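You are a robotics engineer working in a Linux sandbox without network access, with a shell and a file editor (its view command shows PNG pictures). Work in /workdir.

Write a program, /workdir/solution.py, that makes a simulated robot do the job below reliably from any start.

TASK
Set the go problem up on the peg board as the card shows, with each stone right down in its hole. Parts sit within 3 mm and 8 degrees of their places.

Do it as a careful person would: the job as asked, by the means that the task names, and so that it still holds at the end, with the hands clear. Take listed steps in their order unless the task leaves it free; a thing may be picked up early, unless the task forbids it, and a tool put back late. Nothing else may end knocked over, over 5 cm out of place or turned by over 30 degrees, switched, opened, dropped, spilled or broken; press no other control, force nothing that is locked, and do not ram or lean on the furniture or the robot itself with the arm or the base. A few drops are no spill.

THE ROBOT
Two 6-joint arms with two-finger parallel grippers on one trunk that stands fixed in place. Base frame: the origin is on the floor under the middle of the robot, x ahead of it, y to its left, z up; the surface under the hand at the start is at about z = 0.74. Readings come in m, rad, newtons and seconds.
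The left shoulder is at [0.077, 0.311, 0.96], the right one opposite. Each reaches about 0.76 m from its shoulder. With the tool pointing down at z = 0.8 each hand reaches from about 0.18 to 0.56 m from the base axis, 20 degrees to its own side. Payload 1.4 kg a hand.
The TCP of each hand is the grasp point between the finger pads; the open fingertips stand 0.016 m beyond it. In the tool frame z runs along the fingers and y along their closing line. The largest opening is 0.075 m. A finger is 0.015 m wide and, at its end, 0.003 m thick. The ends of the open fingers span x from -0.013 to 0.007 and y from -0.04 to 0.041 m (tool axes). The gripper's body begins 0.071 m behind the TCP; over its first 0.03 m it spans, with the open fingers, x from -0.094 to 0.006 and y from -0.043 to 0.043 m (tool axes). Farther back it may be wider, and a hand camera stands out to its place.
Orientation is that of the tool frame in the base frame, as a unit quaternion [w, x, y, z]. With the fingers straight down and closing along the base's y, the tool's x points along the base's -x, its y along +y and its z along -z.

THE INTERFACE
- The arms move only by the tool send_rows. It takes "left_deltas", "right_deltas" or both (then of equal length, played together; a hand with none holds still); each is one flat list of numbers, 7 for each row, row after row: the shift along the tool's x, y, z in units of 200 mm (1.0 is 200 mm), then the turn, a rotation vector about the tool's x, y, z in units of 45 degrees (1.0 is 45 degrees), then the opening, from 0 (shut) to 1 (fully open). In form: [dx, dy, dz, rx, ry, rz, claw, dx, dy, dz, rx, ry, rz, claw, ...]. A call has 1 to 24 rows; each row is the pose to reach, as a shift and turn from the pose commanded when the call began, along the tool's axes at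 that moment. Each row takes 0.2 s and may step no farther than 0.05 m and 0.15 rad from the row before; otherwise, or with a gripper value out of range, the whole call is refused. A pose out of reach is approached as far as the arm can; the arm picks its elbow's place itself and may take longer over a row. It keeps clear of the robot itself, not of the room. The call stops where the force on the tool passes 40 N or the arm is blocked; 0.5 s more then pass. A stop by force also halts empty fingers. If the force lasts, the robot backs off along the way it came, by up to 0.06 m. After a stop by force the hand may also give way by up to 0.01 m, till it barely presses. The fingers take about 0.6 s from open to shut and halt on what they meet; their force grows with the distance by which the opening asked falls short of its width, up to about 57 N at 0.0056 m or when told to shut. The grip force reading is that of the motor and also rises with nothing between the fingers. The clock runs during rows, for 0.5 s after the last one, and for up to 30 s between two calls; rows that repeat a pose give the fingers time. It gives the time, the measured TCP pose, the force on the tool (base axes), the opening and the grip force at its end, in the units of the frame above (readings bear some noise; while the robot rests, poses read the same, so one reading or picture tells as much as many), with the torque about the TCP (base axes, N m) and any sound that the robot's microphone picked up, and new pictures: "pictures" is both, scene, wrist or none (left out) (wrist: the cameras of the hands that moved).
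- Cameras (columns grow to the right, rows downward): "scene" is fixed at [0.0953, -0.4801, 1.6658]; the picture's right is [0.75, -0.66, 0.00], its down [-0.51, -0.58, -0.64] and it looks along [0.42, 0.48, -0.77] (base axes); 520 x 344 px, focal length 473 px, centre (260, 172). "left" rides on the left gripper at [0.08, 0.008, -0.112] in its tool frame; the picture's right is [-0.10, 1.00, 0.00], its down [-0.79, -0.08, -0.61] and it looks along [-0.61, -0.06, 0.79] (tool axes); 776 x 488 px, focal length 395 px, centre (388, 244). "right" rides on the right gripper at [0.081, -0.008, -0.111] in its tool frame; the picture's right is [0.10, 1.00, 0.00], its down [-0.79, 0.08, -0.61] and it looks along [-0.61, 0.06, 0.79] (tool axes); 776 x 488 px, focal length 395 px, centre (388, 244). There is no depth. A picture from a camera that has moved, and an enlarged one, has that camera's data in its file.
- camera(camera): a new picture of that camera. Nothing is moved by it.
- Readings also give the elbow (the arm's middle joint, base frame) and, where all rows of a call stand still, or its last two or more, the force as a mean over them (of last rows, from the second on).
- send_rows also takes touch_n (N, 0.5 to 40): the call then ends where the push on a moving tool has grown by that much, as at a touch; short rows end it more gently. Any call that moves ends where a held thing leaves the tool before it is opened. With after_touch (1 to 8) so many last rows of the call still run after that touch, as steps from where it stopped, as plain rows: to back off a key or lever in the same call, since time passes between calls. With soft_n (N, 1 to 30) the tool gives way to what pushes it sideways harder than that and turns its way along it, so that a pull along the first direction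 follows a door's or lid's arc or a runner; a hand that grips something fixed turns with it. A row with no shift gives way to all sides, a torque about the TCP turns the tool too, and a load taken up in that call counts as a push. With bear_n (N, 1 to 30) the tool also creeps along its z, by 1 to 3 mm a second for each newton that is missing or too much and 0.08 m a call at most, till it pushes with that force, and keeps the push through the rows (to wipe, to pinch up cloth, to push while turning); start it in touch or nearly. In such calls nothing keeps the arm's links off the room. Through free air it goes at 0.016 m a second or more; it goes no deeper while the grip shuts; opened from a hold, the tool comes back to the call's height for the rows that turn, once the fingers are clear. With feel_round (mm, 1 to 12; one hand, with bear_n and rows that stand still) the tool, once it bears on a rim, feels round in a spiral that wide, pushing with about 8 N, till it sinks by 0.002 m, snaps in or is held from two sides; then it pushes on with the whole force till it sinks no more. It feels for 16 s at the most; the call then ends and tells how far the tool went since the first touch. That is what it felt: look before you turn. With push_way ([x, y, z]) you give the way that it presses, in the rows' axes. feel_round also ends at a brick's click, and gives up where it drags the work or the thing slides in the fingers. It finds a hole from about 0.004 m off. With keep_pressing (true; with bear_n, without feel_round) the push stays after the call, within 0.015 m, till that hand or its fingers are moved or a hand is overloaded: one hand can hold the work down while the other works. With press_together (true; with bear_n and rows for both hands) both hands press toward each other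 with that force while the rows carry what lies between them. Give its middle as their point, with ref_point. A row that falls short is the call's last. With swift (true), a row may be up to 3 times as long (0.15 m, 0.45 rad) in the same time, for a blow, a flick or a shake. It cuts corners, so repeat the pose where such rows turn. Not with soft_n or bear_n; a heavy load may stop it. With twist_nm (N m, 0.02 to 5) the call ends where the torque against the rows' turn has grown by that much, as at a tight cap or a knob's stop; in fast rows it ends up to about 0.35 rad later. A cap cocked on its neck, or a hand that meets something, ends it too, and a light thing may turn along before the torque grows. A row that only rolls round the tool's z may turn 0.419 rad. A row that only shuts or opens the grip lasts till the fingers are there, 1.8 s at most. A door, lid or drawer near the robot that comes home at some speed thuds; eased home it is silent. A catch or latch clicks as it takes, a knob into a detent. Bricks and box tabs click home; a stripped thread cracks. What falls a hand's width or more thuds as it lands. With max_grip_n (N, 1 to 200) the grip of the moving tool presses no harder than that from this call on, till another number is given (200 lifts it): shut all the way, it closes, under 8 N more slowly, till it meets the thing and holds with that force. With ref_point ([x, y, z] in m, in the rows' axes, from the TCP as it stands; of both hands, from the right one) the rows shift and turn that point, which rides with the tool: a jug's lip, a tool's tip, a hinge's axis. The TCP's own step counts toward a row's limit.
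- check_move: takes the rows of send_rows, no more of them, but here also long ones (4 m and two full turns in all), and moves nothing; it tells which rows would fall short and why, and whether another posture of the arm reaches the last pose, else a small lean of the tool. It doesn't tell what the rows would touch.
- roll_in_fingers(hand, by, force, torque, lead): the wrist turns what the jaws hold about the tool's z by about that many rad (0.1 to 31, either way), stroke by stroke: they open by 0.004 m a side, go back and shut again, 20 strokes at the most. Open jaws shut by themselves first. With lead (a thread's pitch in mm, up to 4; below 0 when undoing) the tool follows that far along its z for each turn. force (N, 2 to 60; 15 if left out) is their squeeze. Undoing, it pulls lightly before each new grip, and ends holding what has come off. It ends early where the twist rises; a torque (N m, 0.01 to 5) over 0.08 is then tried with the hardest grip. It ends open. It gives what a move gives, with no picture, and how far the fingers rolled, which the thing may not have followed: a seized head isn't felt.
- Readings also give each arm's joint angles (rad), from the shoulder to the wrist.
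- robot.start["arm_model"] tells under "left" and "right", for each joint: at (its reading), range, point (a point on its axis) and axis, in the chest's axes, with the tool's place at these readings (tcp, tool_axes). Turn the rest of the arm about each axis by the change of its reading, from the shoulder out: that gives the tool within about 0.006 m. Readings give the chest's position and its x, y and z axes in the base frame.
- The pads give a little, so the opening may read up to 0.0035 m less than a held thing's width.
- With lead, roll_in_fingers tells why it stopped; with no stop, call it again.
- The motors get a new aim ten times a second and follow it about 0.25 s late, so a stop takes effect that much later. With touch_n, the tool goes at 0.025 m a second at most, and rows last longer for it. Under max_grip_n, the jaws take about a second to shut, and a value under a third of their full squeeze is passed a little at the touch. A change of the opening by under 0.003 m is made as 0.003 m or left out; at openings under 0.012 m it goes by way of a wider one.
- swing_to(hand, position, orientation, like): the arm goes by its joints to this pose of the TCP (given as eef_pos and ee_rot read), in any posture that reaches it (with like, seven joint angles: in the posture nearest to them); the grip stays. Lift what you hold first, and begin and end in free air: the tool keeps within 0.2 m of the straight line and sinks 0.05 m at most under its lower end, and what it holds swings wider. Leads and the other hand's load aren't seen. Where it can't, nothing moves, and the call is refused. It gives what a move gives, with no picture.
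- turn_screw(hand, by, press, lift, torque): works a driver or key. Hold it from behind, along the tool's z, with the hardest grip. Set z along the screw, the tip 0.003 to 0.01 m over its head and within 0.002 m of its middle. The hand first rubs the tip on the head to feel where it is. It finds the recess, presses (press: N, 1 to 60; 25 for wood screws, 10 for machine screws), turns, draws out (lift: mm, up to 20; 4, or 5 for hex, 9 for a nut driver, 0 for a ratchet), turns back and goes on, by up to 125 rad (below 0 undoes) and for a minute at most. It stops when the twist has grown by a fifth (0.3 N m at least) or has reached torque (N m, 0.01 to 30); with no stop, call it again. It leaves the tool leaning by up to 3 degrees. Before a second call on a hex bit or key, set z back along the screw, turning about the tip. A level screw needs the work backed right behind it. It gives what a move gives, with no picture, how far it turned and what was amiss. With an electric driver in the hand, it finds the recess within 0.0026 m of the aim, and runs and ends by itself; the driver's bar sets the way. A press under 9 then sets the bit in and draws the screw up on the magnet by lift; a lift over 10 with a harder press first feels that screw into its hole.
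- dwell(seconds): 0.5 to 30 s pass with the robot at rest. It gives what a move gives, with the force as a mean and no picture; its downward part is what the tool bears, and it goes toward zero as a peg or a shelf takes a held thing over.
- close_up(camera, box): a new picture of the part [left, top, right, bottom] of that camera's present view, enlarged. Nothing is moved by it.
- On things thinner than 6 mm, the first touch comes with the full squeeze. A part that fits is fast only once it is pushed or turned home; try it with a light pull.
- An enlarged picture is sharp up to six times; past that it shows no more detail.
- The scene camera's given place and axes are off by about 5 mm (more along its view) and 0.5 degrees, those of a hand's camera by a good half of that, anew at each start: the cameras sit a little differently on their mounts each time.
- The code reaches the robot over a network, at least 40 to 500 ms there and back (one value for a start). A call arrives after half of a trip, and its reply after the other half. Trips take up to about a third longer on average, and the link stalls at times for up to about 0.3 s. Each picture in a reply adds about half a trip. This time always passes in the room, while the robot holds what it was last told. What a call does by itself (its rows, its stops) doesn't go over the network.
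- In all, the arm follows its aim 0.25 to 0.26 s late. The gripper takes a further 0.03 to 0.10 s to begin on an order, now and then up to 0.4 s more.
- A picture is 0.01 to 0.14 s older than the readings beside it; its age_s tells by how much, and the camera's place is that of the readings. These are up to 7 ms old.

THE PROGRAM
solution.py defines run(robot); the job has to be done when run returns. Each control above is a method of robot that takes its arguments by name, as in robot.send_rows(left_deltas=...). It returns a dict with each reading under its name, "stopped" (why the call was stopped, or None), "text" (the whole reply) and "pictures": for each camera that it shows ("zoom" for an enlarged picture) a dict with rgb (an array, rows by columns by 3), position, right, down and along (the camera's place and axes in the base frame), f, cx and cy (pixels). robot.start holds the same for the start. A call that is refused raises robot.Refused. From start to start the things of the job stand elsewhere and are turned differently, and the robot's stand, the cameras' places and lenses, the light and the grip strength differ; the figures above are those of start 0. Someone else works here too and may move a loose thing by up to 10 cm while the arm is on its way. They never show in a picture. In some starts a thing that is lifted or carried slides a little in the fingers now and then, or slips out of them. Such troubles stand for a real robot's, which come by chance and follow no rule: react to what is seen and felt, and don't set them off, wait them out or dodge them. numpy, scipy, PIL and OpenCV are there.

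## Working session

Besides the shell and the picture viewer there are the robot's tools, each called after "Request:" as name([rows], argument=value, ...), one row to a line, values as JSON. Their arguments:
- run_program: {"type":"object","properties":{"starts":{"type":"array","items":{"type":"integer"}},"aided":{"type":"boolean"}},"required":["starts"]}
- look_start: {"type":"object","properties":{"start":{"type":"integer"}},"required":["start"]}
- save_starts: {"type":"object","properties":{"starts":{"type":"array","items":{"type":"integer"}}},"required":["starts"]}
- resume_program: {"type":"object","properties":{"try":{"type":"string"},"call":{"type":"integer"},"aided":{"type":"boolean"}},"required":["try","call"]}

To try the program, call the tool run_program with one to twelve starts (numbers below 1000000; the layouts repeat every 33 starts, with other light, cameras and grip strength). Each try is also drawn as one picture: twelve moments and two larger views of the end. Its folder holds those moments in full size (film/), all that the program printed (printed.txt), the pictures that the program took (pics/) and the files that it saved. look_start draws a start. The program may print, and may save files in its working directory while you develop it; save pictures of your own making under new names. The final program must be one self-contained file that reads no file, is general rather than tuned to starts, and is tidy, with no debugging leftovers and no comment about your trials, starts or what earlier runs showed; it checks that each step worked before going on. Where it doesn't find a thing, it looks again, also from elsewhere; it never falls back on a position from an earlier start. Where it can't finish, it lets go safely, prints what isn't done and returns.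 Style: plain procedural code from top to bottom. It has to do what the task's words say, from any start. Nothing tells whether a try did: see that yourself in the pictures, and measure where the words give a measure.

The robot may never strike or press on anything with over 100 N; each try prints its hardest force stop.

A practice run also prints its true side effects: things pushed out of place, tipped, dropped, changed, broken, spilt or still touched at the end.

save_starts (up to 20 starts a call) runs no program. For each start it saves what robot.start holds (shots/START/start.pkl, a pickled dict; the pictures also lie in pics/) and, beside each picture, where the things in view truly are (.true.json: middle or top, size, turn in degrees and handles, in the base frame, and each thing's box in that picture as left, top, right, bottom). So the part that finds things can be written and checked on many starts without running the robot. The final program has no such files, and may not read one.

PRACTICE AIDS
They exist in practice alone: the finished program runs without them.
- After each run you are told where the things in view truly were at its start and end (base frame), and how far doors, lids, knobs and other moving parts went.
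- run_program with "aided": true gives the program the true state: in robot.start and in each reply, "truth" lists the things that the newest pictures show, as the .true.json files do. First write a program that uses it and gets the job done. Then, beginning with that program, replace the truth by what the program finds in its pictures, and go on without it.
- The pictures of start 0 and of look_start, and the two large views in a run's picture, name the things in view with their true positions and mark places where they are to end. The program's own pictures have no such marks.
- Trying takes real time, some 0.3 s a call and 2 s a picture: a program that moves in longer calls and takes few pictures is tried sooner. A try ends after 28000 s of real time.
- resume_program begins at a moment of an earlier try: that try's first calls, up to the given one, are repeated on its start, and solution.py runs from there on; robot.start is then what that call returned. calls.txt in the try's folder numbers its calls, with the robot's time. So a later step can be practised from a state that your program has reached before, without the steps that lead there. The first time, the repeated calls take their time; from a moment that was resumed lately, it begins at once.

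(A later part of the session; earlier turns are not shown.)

View /workdir/v.png

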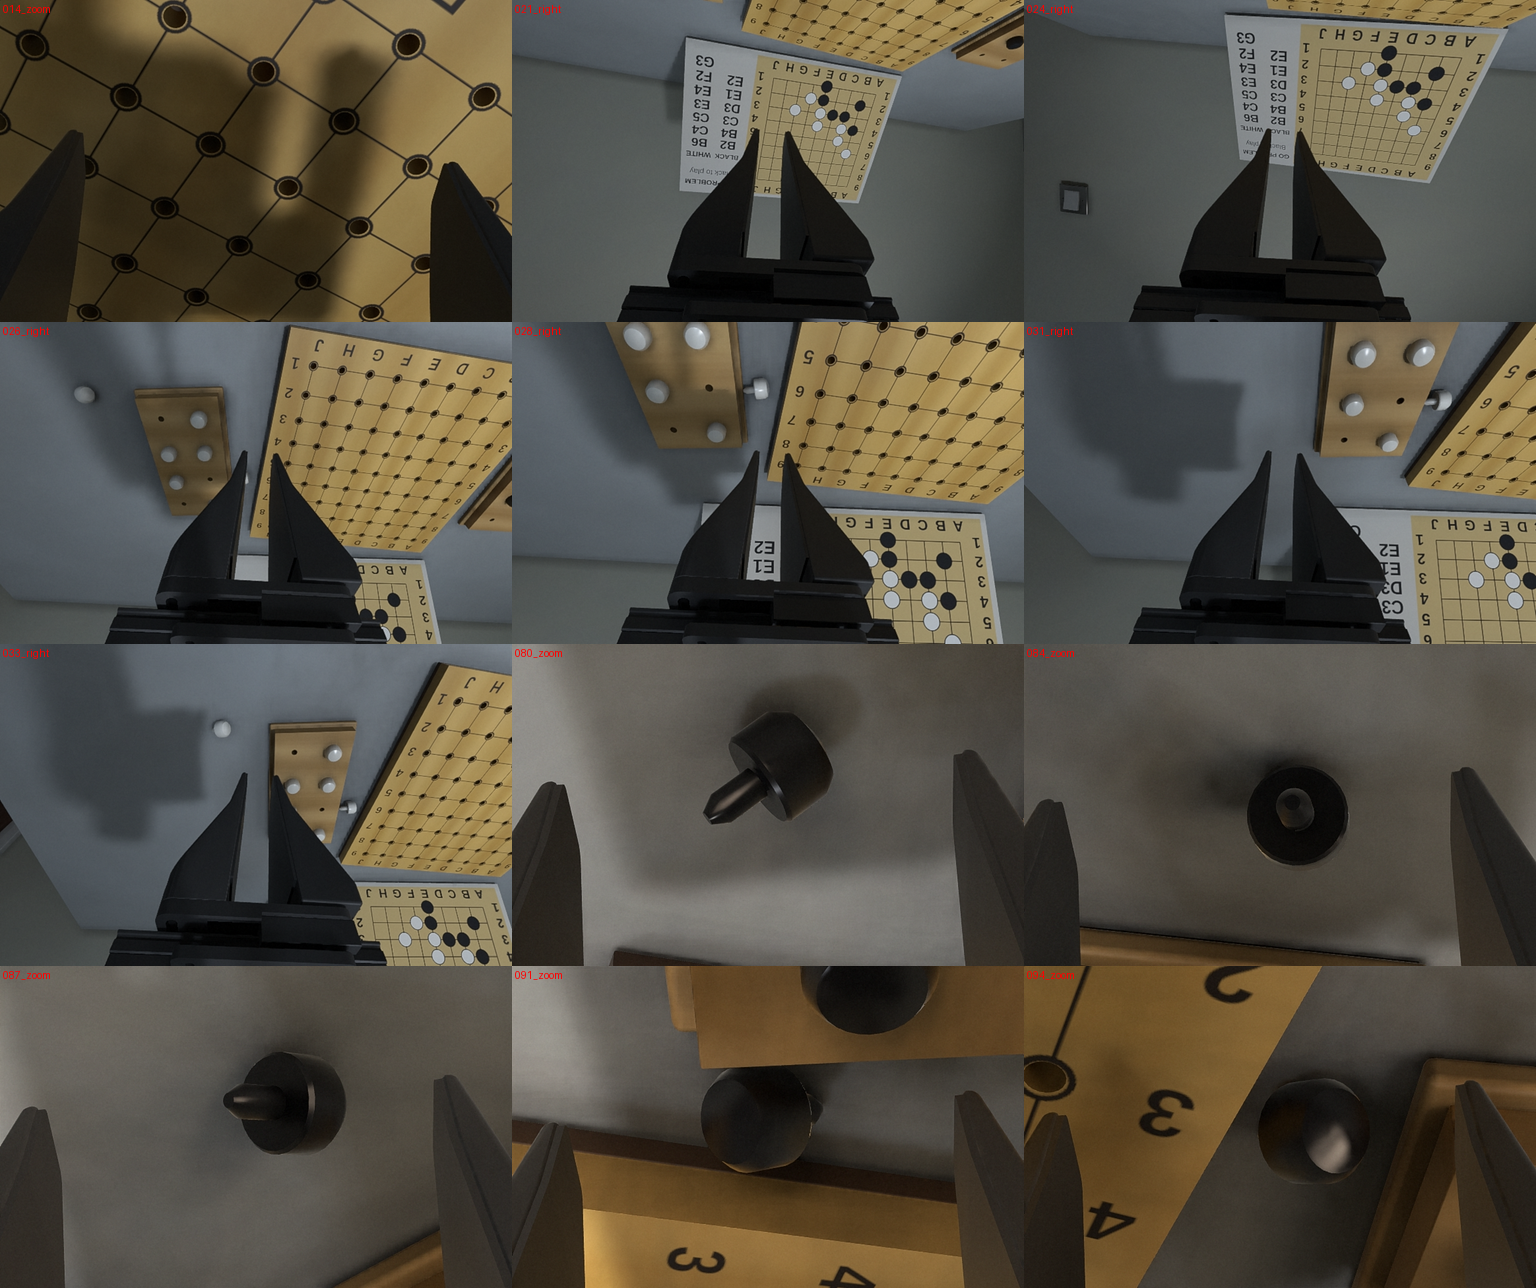

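Request:
run_program(starts=[35,38,41,43,44,45,48,52,57,60,64,65], aided=true)

```text
start 35: the program ran to its end; ended at 75 s after 65 calls; force stops 0; side effects: none; picture: runs/008_start35/film.png
truly, at the start (base frame, m): go board middle [0.565, -0.051, 0.75], turned -92.0 degrees; black go stone middle [0.487, 0.202, 0.762], turned 88.0 degrees; black go stone middle [0.485, 0.158, 0.762], turned 88.0 degrees; black go stone middle [0.531, 0.2, 0.762], turned 88.0 degrees; black go stone middle [0.529, 0.156, 0.762], turned 88.0 degrees; black go stone middle [0.575, 0.199, 0.762], turned 88.0 degrees; black go stone middle [0.573, 0.155, 0.762], turned 88.0 degrees; white go stone middle [0.494, -0.322, 0.762], turned 107.0 degrees; white go stone middle [0.507, -0.364, 0.762], turned 107.0 degrees; white go stone middle [0.536, -0.309, 0.762], turned 107.0 degrees; white go stone middle [0.549, -0.351, 0.762], turned 107.0 degrees; white go stone middle [0.574, -0.219, 0.752], turned 145.0 degrees; white go stone middle [0.591, -0.338, 0.762], turned 107.0 degrees; white go stone middle [0.621, -0.283, 0.762], turned 107.0 degrees; white stone rack middle [0.564, -0.324, 0.75], turned -73.0 degrees; black stone rack middle [0.552, 0.178, 0.75], turned -92.0 degrees
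truly, at the end (base frame, m): go board middle [0.565, -0.051, 0.75], turned -92.0 degrees; black go stone middle [0.487, 0.202, 0.762], turned 88.0 degrees; black go stone middle [0.485, 0.158, 0.762], turned 88.0 degrees; black go stone middle [0.531, 0.2, 0.762], turned 88.0 degrees; black go stone middle [0.529, 0.156, 0.762], turned 88.0 degrees; black go stone middle [0.575, 0.199, 0.762], turned 88.0 degrees; black go stone middle [0.573, 0.155, 0.762], turned 88.0 degrees; white go stone middle [0.494, -0.322, 0.762], turned 107.0 degrees; white go stone middle [0.507, -0.364, 0.762], turned 107.0 degrees; white go stone middle [0.536, -0.309, 0.762], turned 107.0 degrees; white go stone middle [0.549, -0.351, 0.762], turned 107.0 degrees; white go stone middle [0.574, -0.219, 0.752], turned 145.0 degrees; white go stone middle [0.591, -0.338, 0.762], turned 107.0 degrees; white go stone middle [0.621, -0.283, 0.762], turned 107.0 degrees; white stone rack middle [0.564, -0.324, 0.75], turned -73.0 degrees

start 38: the program ran to its end; ended at 95 s after 74 calls; force stops 0; side effects: none; picture: runs/008_start38/film.png
truly, at the start (base frame, m): go board middle [0.509, -0.021, 0.75], turned -83.0 degrees; black go stone middle [0.431, 0.271, 0.762], turned 92.0 degrees; black go stone middle [0.432, 0.227, 0.762], turned 92.0 degrees; black go stone middle [0.475, 0.273, 0.762], turned 92.0 degrees; black go stone middle [0.487, 0.148, 0.747], turned 44.0 degrees; black go stone middle [0.519, 0.274, 0.762], turned 92.0 degrees; black go stone middle [0.52, 0.23, 0.762], turned 92.0 degrees; white go stone middle [0.456, -0.238, 0.762], turned 90.0 degrees; white go stone middle [0.424, -0.319, 0.752], turned 90.0 degrees; white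 go stone middle [0.5, -0.238, 0.762], turned 90.0 degrees; white go stone middle [0.5, -0.282, 0.762], turned 90.0 degrees; white go stone middle [0.544, -0.238, 0.762], turned 90.0 degrees; white go stone middle [0.544, -0.282, 0.762], turned 90.0 degrees; white go stone middle [0.588, -0.238, 0.762], turned 90.0 degrees; black stone rack middle [0.498, 0.252, 0.75], turned -88.0 degrees; white stone rack middle [0.522, -0.26, 0.75], turned -90.0 degrees
truly, at the end (base frame, m): go board middle [0.509, -0.021, 0.75], turned -83.0 degrees; black go stone middle [0.431, 0.271, 0.762], turned 92.0 degrees; black go stone middle [0.432, 0.227, 0.762], turned 92.0 degrees; black go stone middle [0.475, 0.273, 0.762], turned 92.0 degrees; black go stone middle [0.487, 0.148, 0.747], turned 44.0 degrees; black go stone middle [0.519, 0.274, 0.762], turned 92.0 degrees; black go stone middle [0.52, 0.23, 0.762], turned 92.0 degrees; white go stone middle [0.456, -0.238, 0.762], turned 90.0 degrees; white go stone middle [0.424, -0.319, 0.752], turned 90.0 degrees; white go stone middle [0.5, -0.238, 0.762], turned 90.0 degrees; white go stone middle [0.5, -0.282, 0.762], turned 90.0 degrees; white go stone middle [0.544, -0.238, 0.762], turned 90.0 degrees; white go stone middle [0.544, -0.282, 0.762], turned 90.0 degrees; white go stone middle [0.588, -0.238, 0.762], turned 90.0 degrees; black stone rack middle [0.498, 0.252, 0.75], turned -88.0 degrees; white stone rack middle [0.522, -0.26, 0.75], turned -90.0 degrees

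start 41: the program ran to its end; ended at 93 s after 83 calls; force stops 0; side effects: none; picture: runs/008_start41/film.png
truly, at the start (base frame, m): go board middle [0.547, -0.023, 0.75], turned -90.0 degrees; black go stone middle [0.433, 0.253, 0.762], turned 79.0 degrees; black go stone middle [0.425, 0.21, 0.762], turned 79.0 degrees; black go stone middle [0.483, 0.329, 0.747], turned -59.0 degrees; black go stone middle [0.468, 0.202, 0.762], turned 79.0 degrees; black go stone middle [0.52, 0.237, 0.762], turned 79.0 degrees; black go stone middle [0.512, 0.194, 0.762], turned 79.0 degrees; white go stone middle [0.456, -0.238, 0.762], turned 90.0 degrees; white go stone middle [0.434, -0.316, 0.752], turned -96.0 degrees; white go stone middle [0.493, -0.203, 0.751], turned -62.0 degrees; white go stone middle [0.5, -0.282, 0.762], turned 90.0 degrees; white go stone middle [0.544, -0.238, 0.762], turned 90.0 degrees; white go stone middle [0.544, -0.282, 0.762], turned 90.0 degrees; white go stone middle [0.588, -0.238, 0.762], turned 90.0 degrees; black stone rack middle [0.494, 0.219, 0.75], turned -101.0 degrees; white stone rack middle [0.522, -0.26, 0.75], turned -90.0 degrees
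truly, at the end (base frame, m): go board middle [0.547, -0.023, 0.75], turned -90.0 degrees; black go stone middle [0.433, 0.253, 0.762], turned 79.0 degrees; black go stone middle [0.425, 0.21, 0.762], turned 79.0 degrees; black go stone middle [0.483, 0.329, 0.747], turned -59.0 degrees; black go stone middle [0.468, 0.202, 0.762], turned 79.0 degrees; black go stone middle [0.52, 0.237, 0.762], turned 79.0 degrees; black go stone middle [0.512, 0.194, 0.762], turned 79.0 degrees; white go stone middle [0.456, -0.238, 0.762], turned 90.0 degrees; white go stone middle [0.434, -0.316, 0.752], turned -96.0 degrees; white go stone middle [0.493, -0.203, 0.751], turned -62.0 degrees; white go stone middle [0.5, -0.282, 0.762], turned 90.0 degrees; white go stone middle [0.544, -0.238, 0.762], turned 90.0 degrees; white go stone middle [0.544, -0.282, 0.762], turned 90.0 degrees; white go stone middle [0.588, -0.238, 0.762], turned 90.0 degrees; white stone rack middle [0.522, -0.26, 0.75], turned -90.0 degrees; black stone rack middle [0.494, 0.219, 0.75], turned -101.0 degrees

start 43: the program ran to its end; ended at 120 s after 110 calls; force stops 0; side effects: none; picture: runs/008_start43/film.png
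truly, at the start (base frame, m): go board middle [0.526, -0.022, 0.75], turned -89.0 degrees; black go stone middle [0.456, 0.242, 0.762], turned 90.0 degrees; black go stone middle [0.418, 0.168, 0.752], turned -165.0 degrees; black go stone middle [0.485, 0.276, 0.752], turned 8.0 degrees; black go stone middle [0.473, 0.161, 0.752], turned -155.0 degrees; black go stone middle [0.544, 0.242, 0.762], turned 90.0 degrees; black go stone middle [0.528, 0.163, 0.752], turned -101.0 degrees; white go stone middle [0.457, -0.235, 0.762], turned 89.0 degrees; white go stone middle [0.448, -0.336, 0.752], turned -106.0 degrees; white go stone middle [0.501, -0.235, 0.762], turned 89.0 degrees; white go stone middle [0.5, -0.279, 0.762], turned 89.0 degrees; white go stone middle [0.539, -0.192, 0.751], turned -118.0 degrees; white go stone middle [0.544, -0.28, 0.762], turned 89.0 degrees; white go stone middle [0.589, -0.237, 0.762], turned 89.0 degrees; black stone rack middle [0.522, 0.22, 0.75], turned -90.0 degrees; white stone rack middle [0.522, -0.258, 0.75], turned -91.0 degrees
truly, at the end (base frame, m): go board middle [0.526, -0.022, 0.75], turned -89.0 degrees; black go stone middle [0.456, 0.242, 0.762], turned 90.0 degrees; black go stone middle [0.418, 0.168, 0.752], turned -165.0 degrees; black go stone middle [0.485, 0.276, 0.752], turned 8.0 degrees; black go stone middle [0.473, 0.161, 0.752], turned -155.0 degrees; black go stone middle [0.544, 0.242, 0.762], turned 90.0 degrees; black go stone middle [0.528, 0.163, 0.752], turned -101.0 degrees; white go stone middle [0.457, -0.235, 0.762], turned 89.0 degrees; white go stone middle [0.448, -0.336, 0.752], turned -106.0 degrees; white go stone middle [0.501, -0.235, 0.762], turned 89.0 degrees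; white go stone middle [0.5, -0.279, 0.762], turned 89.0 degrees; white go stone middle [0.539, -0.192, 0.751], turned -118.0 degrees; white go stone middle [0.544, -0.28, 0.762], turned 89.0 degrees; white go stone middle [0.589, -0.237, 0.762], turned 89.0 degrees; white stone rack middle [0.522, -0.258, 0.75], turned -91.0 degrees; black stone rack middle [0.522, 0.22, 0.75], turned -90.0 degrees

start 44: the program ran to its end; ended at 125 s after 92 calls; force stops 0; side effects: none; picture: runs/008_start44/film.png
truly, at the start (base frame, m): go board middle [0.502, -0.014, 0.75], turned -91.0 degrees; black go stone middle [0.408, 0.225, 0.752], turned -117.0 degrees; black go stone middle [0.465, 0.201, 0.762], turned 93.0 degrees; black go stone middle [0.496, 0.3, 0.752], turned -15.0 degrees; black go stone middle [0.509, 0.204, 0.762], turned 93.0 degrees; black go stone middle [0.55, 0.25, 0.762], turned 93.0 degrees; black go stone middle [0.553, 0.206, 0.762], turned 93.0 degrees; white go stone middle [0.456, -0.238, 0.762], turned 90.0 degrees; white go stone middle [0.439, -0.314, 0.752], turned 139.0 degrees; white go stone middle [0.5, -0.238, 0.762], turned 90.0 degrees; white go stone middle [0.5, -0.282, 0.762], turned 90.0 degrees; white go stone middle [0.545, -0.197, 0.749], turned 21.0 degrees; white go stone middle [0.544, -0.282, 0.762], turned 90.0 degrees; white go stone middle [0.588, -0.238, 0.762], turned 90.0 degrees; white stone rack middle [0.522, -0.26, 0.75], turned -90.0 degrees; black stone rack middle [0.53, 0.227, 0.75], turned -87.0 degrees
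truly, at the end (base frame, m): go board middle [0.456, 0.012, 0.75], turned -93.0 degrees; black go stone middle [0.408, 0.225, 0.752], turned -117.0 degrees; black go stone middle [0.465, 0.201, 0.762], turned 93.0 degrees; black go stone middle [0.496, 0.3, 0.752], turned -15.0 degrees; black go stone middle [0.509, 0.204, 0.762], turned 93.0 degrees; black go stone middle [0.55, 0.25, 0.762], turned 93.0 degrees; black go stone middle [0.553, 0.206, 0.762], turned 93.0 degrees; white go stone middle [0.456, -0.238, 0.762], turned 90.0 degrees; white go stone middle [0.439, -0.314, 0.752], turned 139.0 degrees; white go stone middle [0.5, -0.238, 0.762], turned 90.0 degrees; white go stone middle [0.5, -0.282, 0.762], turned 90.0 degrees; white go stone middle [0.545, -0.197, 0.749], turned 21.0 degrees; white go stone middle [0.544, -0.282, 0.762], turned 90.0 degrees; white go stone middle [0.588, -0.238, 0.762], turned 90.0 degrees; white stone rack middle [0.522, -0.26, 0.75], turned -90.0 degrees; black stone rack middle [0.53, 0.227, 0.75], turned -87.0 degrees
no board right -20
no board right 50
no board right 15
no board left -80

start 45: the program ran to its end; ended at 97 s after 81 calls; force stops 0; side effects: none; picture: runs/008_start45/film.png
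truly, at the start (base frame, m): go board middle [0.542, -0.005, 0.75], turned -89.0 degrees; black go stone middle [0.42, 0.255, 0.752], turned -100.0 degrees; black go stone middle [0.459, 0.197, 0.762], turned 95.0 degrees; black go stone middle [0.498, 0.245, 0.762], turned 95.0 degrees; black go stone middle [0.502, 0.201, 0.762], turned 95.0 degrees; black go stone middle [0.527, 0.338, 0.749], turned -156.0 degrees; black go stone middle [0.546, 0.205, 0.762], turned 95.0 degrees; white go stone middle [0.431, -0.245, 0.762], turned 95.0 degrees; white go stone middle [0.434, -0.289, 0.762], turned 95.0 degrees; white go stone middle [0.475, -0.242, 0.762], turned 95.0 degrees; white go stone middle [0.478, -0.286, 0.762], turned 95.0 degrees; white go stone middle [0.504, -0.187, 0.752], turned -86.0 degrees; white go stone middle [0.522, -0.282, 0.762], turned 95.0 degrees; white go stone middle [0.562, -0.235, 0.762], turned 95.0 degrees; white stone rack middle [0.498, -0.262, 0.75], turned -85.0 degrees; black stone rack middle [0.522, 0.225, 0.75], turned -85.0 degrees
truly, at the end (base frame, m): go board middle [0.542, -0.005, 0.75], turned -89.0 degrees; black go stone middle [0.42, 0.255, 0.752], turned -100.0 degrees; black go stone middle [0.459, 0.197, 0.762], turned 95.0 degrees; black go stone middle [0.498, 0.245, 0.762], turned 95.0 degrees; black go stone middle [0.502, 0.201, 0.762], turned 95.0 degrees; black go stone middle [0.527, 0.338, 0.749], turned -156.0 degrees; black go stone middle [0.546, 0.205, 0.762], turned 95.0 degrees; white go stone middle [0.431, -0.245, 0.762], turned 95.0 degrees; white go stone middle [0.434, -0.289, 0.762], turned 95.0 degrees; white go stone middle [0.475, -0.242, 0.762], turned 95.0 degrees; white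 go stone middle [0.478, -0.286, 0.762], turned 95.0 degrees; white go stone middle [0.504, -0.187, 0.752], turned -86.0 degrees; white go stone middle [0.522, -0.282, 0.762], turned 95.0 degrees; white go stone middle [0.562, -0.235, 0.762], turned 95.0 degrees; white stone rack middle [0.498, -0.262, 0.75], turned -85.0 degrees; black stone rack middle [0.522, 0.225, 0.75], turned -85.0 degrees
no board left -25

start 48: the program ran to its end; ended at 117 s after 101 calls; force stops 0; side effects: none; picture: runs/008_start48/film.png
truly, at the start (base frame, m): go board middle [0.539, -0.01, 0.75], turned -88.0 degrees; black go stone middle [0.457, 0.275, 0.752], turned -72.0 degrees; black go stone middle [0.437, 0.204, 0.752], turned 13.0 degrees; black go stone middle [0.535, 0.248, 0.762], turned 90.0 degrees; black go stone middle [0.534, 0.204, 0.762], turned 90.0 degrees; black go stone middle [0.579, 0.248, 0.762], turned 90.0 degrees; black go stone middle [0.578, 0.204, 0.762], turned 90.0 degrees; white go stone middle [0.445, -0.237, 0.762], turned 91.0 degrees; white go stone middle [0.446, -0.281, 0.762], turned 91.0 degrees; white go stone middle [0.509, -0.202, 0.752], turned 133.0 degrees; white go stone middle [0.502, -0.317, 0.752], turned -157.0 degrees; white go stone middle [0.561, -0.2, 0.752], turned 141.0 degrees; white go stone middle [0.534, -0.28, 0.762], turned 91.0 degrees; white go stone middle [0.577, -0.235, 0.762], turned 91.0 degrees; white stone rack middle [0.512, -0.258, 0.75], turned -89.0 degrees; black stone rack middle [0.557, 0.226, 0.75], turned -90.0 degrees
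truly, at the end (base frame, m): go board middle [0.539, -0.01, 0.75], turned -88.0 degrees; black go stone middle [0.457, 0.275, 0.752], turned -72.0 degrees; black go stone middle [0.437, 0.204, 0.752], turned 13.0 degrees; black go stone middle [0.535, 0.248, 0.762], turned 90.0 degrees; black go stone middle [0.534, 0.204, 0.762], turned 90.0 degrees; black go stone middle [0.579, 0.248, 0.762], turned 90.0 degrees; black go stone middle [0.578, 0.204, 0.762], turned 90.0 degrees; white go stone middle [0.445, -0.237, 0.762], turned 91.0 degrees; white go stone middle [0.446, -0.281, 0.762], turned 91.0 degrees; white go stone middle [0.509, -0.202, 0.752], turned 133.0 degrees; white go stone middle [0.502, -0.317, 0.752], turned -157.0 degrees; white go stone middle [0.561, -0.2, 0.752], turned 141.0 degrees; white go stone middle [0.534, -0.28, 0.762], turned 91.0 degrees; white go stone middle [0.577, -0.235, 0.762], turned 91.0 degrees; white stone rack middle [0.512, -0.258, 0.75], turned -89.0 degrees; black stone rack middle [0.557, 0.226, 0.75], turned -90.0 degrees

start 52: the program ran to its end; ended at 88 s after 74 calls; force stops 0; side effects: none; picture: runs/008_start52/film.png
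truly, at the start (base frame, m): go board middle [0.523, -0.018, 0.75], turned -92.0 degrees; black go stone middle [0.439, 0.27, 0.762], turned 89.0 degrees; black go stone middle [0.438, 0.226, 0.762], turned 89.0 degrees; black go stone middle [0.483, 0.269, 0.762], turned 89.0 degrees; black go stone middle [0.482, 0.225, 0.762], turned 89.0 degrees; black go stone middle [0.527, 0.268, 0.762], turned 89.0 degrees; black go stone middle [0.526, 0.224, 0.762], turned 89.0 degrees; white go stone middle [0.443, -0.263, 0.762], turned 105.0 degrees; white go stone middle [0.454, -0.306, 0.762], turned 105.0 degrees; white go stone middle [0.442, -0.206, 0.749], turned -5.0 degrees; white go stone middle [0.497, -0.294, 0.762], turned 105.0 degrees; white go stone middle [0.529, -0.202, 0.75], turned -137.0 degrees; white go stone middle [0.539, -0.282, 0.762], turned 105.0 degrees; white go stone middle [0.57, -0.228, 0.762], turned 105.0 degrees; black stone rack middle [0.504, 0.247, 0.75], turned -91.0 degrees; white stone rack middle [0.512, -0.267, 0.75], turned -75.0 degrees
truly, at the end (base frame, m): go board middle [0.523, -0.018, 0.75], turned -92.0 degrees; black go stone middle [0.439, 0.27, 0.762], turned 89.0 degrees; black go stone middle [0.438, 0.226, 0.762], turned 89.0 degrees; black go stone middle [0.483, 0.269, 0.762], turned 89.0 degrees; black go stone middle [0.482, 0.225, 0.762], turned 89.0 degrees; black go stone middle [0.527, 0.268, 0.762], turned 89.0 degrees; black go stone middle [0.526, 0.224, 0.762], turned 89.0 degrees; white go stone middle [0.443, -0.263, 0.762], turned 105.0 degrees; white go stone middle [0.454, -0.306, 0.762], turned 105.0 degrees; white go stone middle [0.442, -0.206, 0.749], turned -5.0 degrees; white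 go stone middle [0.497, -0.294, 0.762], turned 105.0 degrees; white go stone middle [0.529, -0.202, 0.75], turned -137.0 degrees; white go stone middle [0.539, -0.282, 0.762], turned 105.0 degrees; white go stone middle [0.57, -0.228, 0.762], turned 105.0 degrees; white stone rack middle [0.512, -0.267, 0.75], turned -75.0 degrees; black stone rack middle [0.504, 0.247, 0.75], turned -91.0 degrees

start 57: the program ran to its end; ended at 85 s after 65 calls; force stops 0; side effects: none; picture: runs/008_start57/film.png
truly, at the start (base frame, m): go board middle [0.484, -0.105, 0.75], turned -90.0 degrees; black go stone middle [0.503, 0.174, 0.762], turned 92.0 degrees; black go stone middle [0.504, 0.13, 0.762], turned 92.0 degrees; black go stone middle [0.547, 0.175, 0.762], turned 92.0 degrees; black go stone middle [0.549, 0.078, 0.752], turned 5.0 degrees; black go stone middle [0.591, 0.177, 0.762], turned 92.0 degrees; black go stone middle [0.592, 0.133, 0.762], turned 92.0 degrees; white go stone middle [0.427, -0.337, 0.762], turned 95.0 degrees; white go stone middle [0.431, -0.381, 0.762], turned 95.0 degrees; white go stone middle [0.471, -0.333, 0.762], turned 95.0 degrees; white go stone middle [0.475, -0.377, 0.762], turned 95.0 degrees; white go stone middle [0.515, -0.329, 0.762], turned 95.0 degrees; white go stone middle [0.519, -0.373, 0.762], turned 95.0 degrees; white go stone middle [0.559, -0.325, 0.762], turned 95.0 degrees; white stone rack middle [0.495, -0.353, 0.75], turned -85.0 degrees; black stone rack middle [0.569, 0.154, 0.75], turned -88.0 degrees
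truly, at the end (base frame, m): go board middle [0.484, -0.105, 0.75], turned -90.0 degrees; black go stone middle [0.503, 0.174, 0.762], turned 92.0 degrees; black go stone middle [0.504, 0.13, 0.762], turned 92.0 degrees; black go stone middle [0.547, 0.175, 0.762], turned 92.0 degrees; black go stone middle [0.549, 0.078, 0.752], turned 5.0 degrees; black go stone middle [0.591, 0.177, 0.762], turned 92.0 degrees; black go stone middle [0.592, 0.133, 0.762], turned 92.0 degrees; white go stone middle [0.427, -0.337, 0.762], turned 95.0 degrees; white go stone middle [0.431, -0.381, 0.762], turned 95.0 degrees; white go stone middle [0.471, -0.333, 0.762], turned 95.0 degrees; white go stone middle [0.475, -0.377, 0.762], turned 95.0 degrees; white go stone middle [0.515, -0.329, 0.762], turned 95.0 degrees; white go stone middle [0.519, -0.373, 0.762], turned 95.0 degrees; white go stone middle [0.559, -0.325, 0.762], turned 95.0 degrees; white stone rack middle [0.495, -0.353, 0.75], turned -85.0 degrees

start 60: the program ran to its end; ended at 126 s after 83 calls; force stops 0; side effects: none; picture: runs/008_start60/film.png
truly, at the start (base frame, m): go board middle [0.539, 0.025, 0.75], turned -89.0 degrees; black go stone middle [0.465, 0.291, 0.762], turned 86.0 degrees; black go stone middle [0.429, 0.271, 0.75], turned 40.0 degrees; black go stone middle [0.509, 0.288, 0.762], turned 86.0 degrees; black go stone middle [0.506, 0.244, 0.762], turned 86.0 degrees; black go stone middle [0.553, 0.285, 0.762], turned 86.0 degrees; black go stone middle [0.571, 0.197, 0.752], turned -57.0 degrees; white go stone middle [0.462, -0.19, 0.762], turned 92.0 degrees; white go stone middle [0.426, -0.249, 0.752], turned -49.0 degrees; white go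 stone middle [0.506, -0.189, 0.762], turned 92.0 degrees; white go stone middle [0.507, -0.233, 0.762], turned 92.0 degrees; white go stone middle [0.55, -0.187, 0.762], turned 92.0 degrees; white go stone middle [0.551, -0.231, 0.762], turned 92.0 degrees; white go stone middle [0.594, -0.186, 0.762], turned 92.0 degrees; black stone rack middle [0.53, 0.265, 0.75], turned -94.0 degrees
truly, at the end (base frame, m): go board middle [0.539, 0.025, 0.75], turned -89.0 degrees; black go stone middle [0.465, 0.291, 0.762], turned 86.0 degrees; black go stone middle [0.429, 0.271, 0.75], turned 40.0 degrees; black go stone middle [0.509, 0.288, 0.762], turned 86.0 degrees; black go stone middle [0.506, 0.244, 0.762], turned 86.0 degrees; black go stone middle [0.553, 0.285, 0.762], turned 86.0 degrees; black go stone middle [0.571, 0.197, 0.752], turned -57.0 degrees; white go stone middle [0.462, -0.19, 0.762], turned 92.0 degrees; white go stone middle [0.426, -0.249, 0.752], turned -49.0 degrees; white go stone middle [0.506, -0.189, 0.762], turned 92.0 degrees; white go stone middle [0.507, -0.233, 0.762], turned 92.0 degrees; white go stone middle [0.55, -0.187, 0.762], turned 92.0 degrees; white go stone middle [0.551, -0.231, 0.762], turned 92.0 degrees; white go stone middle [0.594, -0.186, 0.762], turned 92.0 degrees; black stone rack middle [0.53, 0.265, 0.75], turned -94.0 degrees; white stone rack middle [0.529, -0.21, 0.75], turned -88.0 degrees

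start 64: the program ran to its end; ended at 101 s after 74 calls; force stops 0; side effects: none; picture: runs/008_start64/film.png
truly, at the start (base frame, m): go board middle [0.574, 0.023, 0.75], turned -88.0 degrees; black go stone middle [0.52, 0.377, 0.749], turned -27.0 degrees; black go stone middle [0.485, 0.259, 0.762], turned 79.0 degrees; black go stone middle [0.537, 0.294, 0.762], turned 79.0 degrees; black go stone middle [0.528, 0.251, 0.762], turned 79.0 degrees; black go stone middle [0.58, 0.286, 0.762], turned 79.0 degrees; black go stone middle [0.571, 0.242, 0.762], turned 79.0 degrees; white go stone middle [0.51, -0.191, 0.762], turned 92.0 degrees; white go stone middle [0.512, -0.235, 0.762], turned 92.0 degrees; white go stone middle [0.546, -0.146, 0.752], turned -157.0 degrees; white go stone middle [0.556, -0.234, 0.762], turned 92.0 degrees; white go stone middle [0.598, -0.188, 0.762], turned 92.0 degrees; white go stone middle [0.6, -0.232, 0.762], turned 92.0 degrees; white go stone middle [0.642, -0.186, 0.762], turned 92.0 degrees; black stone rack middle [0.554, 0.268, 0.75], turned -101.0 degrees
truly, at the end (base frame, m): go board middle [0.574, 0.023, 0.75], turned -88.0 degrees; black go stone middle [0.52, 0.377, 0.749], turned -27.0 degrees; black go stone middle [0.485, 0.259, 0.762], turned 79.0 degrees; black go stone middle [0.537, 0.294, 0.762], turned 79.0 degrees; black go stone middle [0.528, 0.251, 0.762], turned 79.0 degrees; black go stone middle [0.58, 0.286, 0.762], turned 79.0 degrees; black go stone middle [0.571, 0.242, 0.762], turned 79.0 degrees; white go stone middle [0.51, -0.191, 0.762], turned 92.0 degrees; white go stone middle [0.512, -0.235, 0.762], turned 92.0 degrees; white go stone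 middle [0.546, -0.146, 0.752], turned -157.0 degrees; white go stone middle [0.556, -0.234, 0.762], turned 92.0 degrees; white go stone middle [0.598, -0.188, 0.762], turned 92.0 degrees; white go stone middle [0.6, -0.232, 0.762], turned 92.0 degrees; white go stone middle [0.642, -0.186, 0.762], turned 92.0 degrees; black stone rack middle [0.554, 0.268, 0.75], turned -101.0 degrees
no board right -25

start 65: the program ran to its end; ended at 111 s after 92 calls; force stops 0; side effects: none; picture: runs/008_start65/film.png
truly, at the start (base frame, m): go board middle [0.526, 0.019, 0.75], turned -91.0 degrees; black go stone middle [0.474, 0.302, 0.762], turned 81.0 degrees; black go stone middle [0.467, 0.259, 0.762], turned 81.0 degrees; black go stone middle [0.517, 0.296, 0.762], turned 81.0 degrees; black go stone middle [0.511, 0.252, 0.762], turned 81.0 degrees; black go stone middle [0.561, 0.289, 0.762], turned 81.0 degrees; black go stone middle [0.538, 0.185, 0.752], turned 128.0 degrees; white go stone middle [0.456, -0.188, 0.762], turned 90.0 degrees; white go stone middle [0.398, -0.245, 0.752], turned 12.0 degrees; white go stone middle [0.515, -0.14, 0.752], turned -121.0 degrees; white go stone middle [0.518, -0.264, 0.752], turned 75.0 degrees; white go stone middle [0.544, -0.188, 0.762], turned 90.0 degrees; white go stone middle [0.544, -0.232, 0.762], turned 90.0 degrees; white go stone middle [0.588, -0.188, 0.762], turned 90.0 degrees; white stone rack middle [0.522, -0.21, 0.75], turned -90.0 degrees; black stone rack middle [0.536, 0.271, 0.75], turned -99.0 degrees
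truly, at the end (base frame, m): go board middle [0.526, 0.019, 0.75], turned -91.0 degrees; black go stone middle [0.474, 0.302, 0.762], turned 81.0 degrees; black go stone middle [0.467, 0.259, 0.762], turned 81.0 degrees; black go stone middle [0.517, 0.296, 0.762], turned 81.0 degrees; black go stone middle [0.511, 0.252, 0.762], turned 81.0 degrees; black go stone middle [0.561, 0.289, 0.762], turned 81.0 degrees; black go stone middle [0.538, 0.185, 0.752], turned 128.0 degrees; white go stone middle [0.456, -0.188, 0.762], turned 90.0 degrees; white go stone middle [0.398, -0.245, 0.752], turned 12.0 degrees; white go stone middle [0.515, -0.14, 0.752], turned -121.0 degrees; white go stone middle [0.518, -0.264, 0.752], turned 75.0 degrees; white go stone middle [0.544, -0.188, 0.762], turned 90.0 degrees; white go stone middle [0.544, -0.232, 0.762], turned 90.0 degrees; white go stone middle [0.588, -0.188, 0.762], turned 90.0 degrees; black stone rack middle [0.536, 0.271, 0.75], turned -99.0 degrees; white stone rack middle [0.522, -0.21, 0.75], turned -90.0 degrees
```

```bash
cd /workdir; ls; ls dev runs; wc -l dev/*.py; cat dev/p1.py
```

```text
dev
m0.png
m1.png
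m2.png
montage.py
pics
runs
shots
solution.py
start0
v.png
dev:
base0.py
hook.py
kin0.py
mm.py
p1.py
p2.py
stone0.py
t_cal.py
vis0.py

runs:
002_start1
004_start0
005_start0
005_start20
005_start6
006_start0
007_start18
007_start7
008_start35
008_start38
008_start41
008_start43
008_start44
008_start45
008_start48
008_start52
008_start57
008_start60
008_start64
008_start65
   30 dev/base0.py
   17 dev/hook.py
   19 dev/kin0.py
   11 dev/mm.py
  205 dev/p1.py
  313 dev/p2.py
   28 dev/stone0.py
   43 dev/t_cal.py
   76 dev/vis0.py
  742 total
"""Sets the go problem of the card up on the peg board.

Each arm first calibrates itself on the board's holes and on its own fingertips. The card is read and the
stones are found with the hand cameras. Stones that lie on the table are turned over in steps, by gripping
them at one slant of the hand and laying them down at another. Every grip and every insertion is aimed by
camera and checked afterwards.
"""
import cv2
import numpy as np
from scipy.optimize import least_squares
from scipy.spatial import cKDTree
from scipy.spatial.transform import Rotation

MM = 0.001
DEG = np.pi / 180
UP = np.array([0.0, 0.0, 1.0])

# The things of the job.
TABLE_Z = 0.74
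BOARD_Z = 0.76
RACK_Z = 0.761
PITCH = 30 * MM
RING_RADIUS = 4.7 * MM
BOARD_BOXES = [np.array([[-150, -150, -20], [150, 150, 0]]) * MM]
RACK_BOXES = [np.array([[-88, -44, -13], [88, 44, 0]]) * MM, np.array([[-95, -50, -21], [95, 50, -13]]) * MM]
RACK_HOLES = np.array([[x, y, 0] for x in (-66, -22, 22, 66) for y in (-22, 22)]) * MM
# A stone's head and peg as (radius, height), from the middle of the head's straight side.
HEAD = np.array([(0, -4.75), (8.4, -4.75), (9, -3.95), (9, 3.95), (7.2, 6.7), (3.5, 8.05), (0, 8.25)]) * MM
PEG = np.array([(0, -15.75), (1.35, -15.75), (3, -12.55), (3, -4.75)]) * MM
SEATED = 4.75 * MM
PEG_TIP = 15.75 * MM
RESTING_TILTS = np.array([0, 57.5, 90, 123, 160, 180]) * DEG

# The arm: upper arm, forearm, wrist link, the forearm's bend, and the wrist's centre in the tool frame.
UPPER_ARM, FOREARM, WRIST_LINK, FOREARM_BEND = 0.264, 0.2523, 0.0739, 0.2402
SHOULDER_OFFSET = 0.02
WRIST = np.array([-0.0442, 0.0, -0.1663])
JOINT_MIN = np.array([-1.6, -1.5, 0.34, -1.536, -1.536, -2.059])
JOINT_MAX = np.array([1.6, 2.05, 3.05, 1.536, 1.536, 2.059])
DOWN = np.diag([-1.0, 1.0, -1.0])
FULL_OPENING = 0.075
# Cross-sections of a finger in the tool frame: z, x from, x to, inner face, outer face (from the jaw's gap).
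FINGER = np.array([(16, -6, 5.3, 0, 2.3), (14.8, -7.7, 6, 0, 3.1), (5, -16.5, 6, 0.4, 5.3), (-3, -24, 6, 0.8, 7),
                   (-20, -40, 6, 1.6, 13.5), (-40, -61, 6, 2.6, 22), (-57, -88, 6, 3.5, 31)]) * MM

ARMS = {}
WORLD = {}


class Trouble(Exception):
    """A step did not work out."""


# ---------------------------------------------------------------------------------------------- geometry

def unit(a):
    return a / (np.linalg.norm(a, axis=-1, keepdims=True) + 1e-12)


def turn(vector):
    return Rotation.from_rotvec(vector).as_matrix()


def turn_of(matrix):
    return Rotation.from_matrix(matrix).as_rotvec()


def about(axis, angle):
    """Rotation matrices about a coordinate axis, for an array of angles."""
    i, j = (axis + 1) % 3, (axis + 2) % 3
    R = np.zeros(np.shape(angle) + (3, 3))
    R[..., axis, axis] = 1
    R[..., i, i] = R[..., j, j] = np.cos(angle)
    R[..., j, i] = np.sin(angle)
    R[..., i, j] = -np.sin(angle)
    return R


def placed(pose, points):
    return pose[0] + points @ pose[1].T


def local(pose, points):
    return (points - pose[0]) @ pose[1]


def compose(a, b):
    return placed(a, b[0]), a[1] @ b[1]


def inverse(pose):
    return -pose[0] @ pose[1], pose[1].T


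def grid(*axes):
    return np.stack(np.meshgrid(*axes, indexing="ij"), -1).reshape(-1, len(axes)).astype(float)


def box_corners(box):
    return grid(*box.T)


def tool_turn(heading, slant):
    """Fingers down, the camera looking along the heading; a positive slant lowers the camera's side."""
    return about(2, heading) @ about(1, -np.asarray(slant)) @ DOWN


# -------------------------------------------------------------------------------------------- kinematics

def pose_at(base, q):
    """The tool's pose at the joint angles q: swing, shoulder, elbow, wrist pitch, wrist side, roll."""
    forearm, pitch = q[..., 1] + q[..., 2] - FOREARM_BEND, q[..., 1] + q[..., 2] + q[..., 3]
    out = SHOULDER_OFFSET + UPPER_ARM * np.sin(q[..., 1]) + FOREARM * np.sin(forearm) + WRIST_LINK * np.sin(pitch)
    high = UPPER_ARM * np.cos(q[..., 1]) + FOREARM * np.cos(forearm) + WRIST_LINK * np.cos(pitch)
    R = about(2, q[..., 0]) @ about(1, pitch - np.pi) @ about(0, q[..., 4]) @ about(2, q[..., 5]) @ DOWN
    return base + np.stack([out * np.cos(q[..., 0]), out * np.sin(q[..., 0]), high], -1) - R @ WRIST, R


def joints_at(base, pose):
    """The joint angles for tool poses; out of reach the elbow comes out straight, beyond its limit."""
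    w = pose[0] + pose[1] @ WRIST - base
    swing = np.arctan2(w[..., 1], w[..., 0])
    M = about(2, -swing) @ pose[1] @ DOWN
    pitch = np.arctan2(M[..., 0, 2], M[..., 2, 2])
    out = np.hypot(w[..., 0], w[..., 1]) - SHOULDER_OFFSET + WRIST_LINK * np.sin(pitch)
    high = w[..., 2] + WRIST_LINK * np.cos(pitch)
    bend = np.arccos(np.clip((out ** 2 + high ** 2 - UPPER_ARM ** 2 - FOREARM ** 2) / (2 * UPPER_ARM * FOREARM), -1, 1))
    shoulder = np.arctan2(out, high) - np.arctan2(FOREARM * np.sin(bend), UPPER_ARM + FOREARM * np.cos(bend))
    elbow = bend + FOREARM_BEND
    return np.stack([swing, shoulder, elbow, np.pi + pitch - shoulder - elbow,
                     -np.arcsin(np.clip(M[..., 1, 2], -1, 1)), np.arctan2(M[..., 1, 0], M[..., 1, 1])], -1)


def true_pose(arm, q):
    return pose_at(arm["base"] + arm["base_error"], q + arm["joint_error"])


def motor_joints(arm, pose):
    return joints_at(arm["base"] + arm["base_error"], pose) - arm["joint_error"]


def joint_room(arm, q):
    """How far the joints stay from their limits, both as the motors count and truly."""
    both = np.stack([q, q + arm["joint_error"]])
    return np.minimum(both - JOINT_MIN, JOINT_MAX - both).min(axis=(0, -1))


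def read_pose(reply, name):
    w, x, y, z = reply[name + "_ee_rot"]
    return np.array(reply[name + "_eef_pos"]), Rotation.from_quat([x, y, z, w]).as_matrix()


def camera_pose(picture):
    axes = np.array([picture["right"], picture["down"], picture["along"]]).T
    return np.array(picture["position"]), Rotation.from_matrix(axes).as_matrix()


def new_arm(robot, name):
    start = robot.start
    model = start["arm_model"][name]
    base = np.array(start["chest position"]) + [*model["point"][0][:2], model["point"][1][2]]
    tool = read_pose(start, name)
    mount = compose(inverse(tool), camera_pose(start["pictures"][name]))
    return {"robot": robot, "name": name, "side": np.sign(base[1]), "base": base, "base_error": np.zeros(3),
            "joint_error": np.zeros(6), "given_mount": mount, "mount": mount, "fingertips": None, "sightings": [],
            "aim": joints_at(base, tool), "read": joints_at(base, tool), "gap": start[name + "_opening"],
            "opening": start[name + "_opening"], "grip": None}


# ------------------------------------------------------------------------------------------------ motion

def path_rows(arm, waypoints, step):
    """Joint angles from the present aim through the waypoints, in rows that the robot accepts."""
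    rows, q = [], arm["aim"]
    for goal in waypoints:
        p, R = pose_at(arm["base"], np.linspace(q, goal, 9))
        shift = np.linalg.norm(np.diff(p, axis=0), axis=1).max() * 8
        swing = np.linalg.norm(turn_of(R[1:] @ R[:-1].transpose(0, 2, 1)), axis=1).max() * 8
        rows += list(np.linspace(q, goal, int(max(shift / step, swing / 0.13)) + 2)[1:])
        q = goal
    return rows


def send(arm, rows, opening=None, **options):
    """Plays rows of joint angles. Returns the last reply; raises Trouble where the arm was stopped."""
    name = arm["name"]
    if opening is not None:
        arm["opening"] = opening
    for first in range(0, len(rows), 20):
        part = np.array(rows[first:first + 20])
        p0, R0 = pose_at(arm["base"], arm["aim"])
        p, R = pose_at(arm["base"], part)
        deltas = np.c_[(p - p0) @ R0 / 0.2, turn_of(R0.T @ R) / (45 * DEG), np.full(len(part), arm["opening"] / FULL_OPENING)]
        reply = arm["robot"].send_rows(**{name + "_deltas": deltas.ravel().tolist()}, **options)
        arm["read"] = joints_at(arm["base"], read_pose(reply, name))
        arm["gap"] = reply[name + "_opening"]
        arm["aim"] = arm["read"] if reply["stopped"] else part[-1]
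        if reply["stopped"]:
            raise Trouble(f"the {name} arm stopped: {reply['stopped']}")
    return reply


def move(arm, waypoints, opening=None, step=0.04, rest=0, **options):
    rows = path_rows(arm, waypoints, step)
    return send(arm, rows + rows[-1:] * rest, opening, **options)
```

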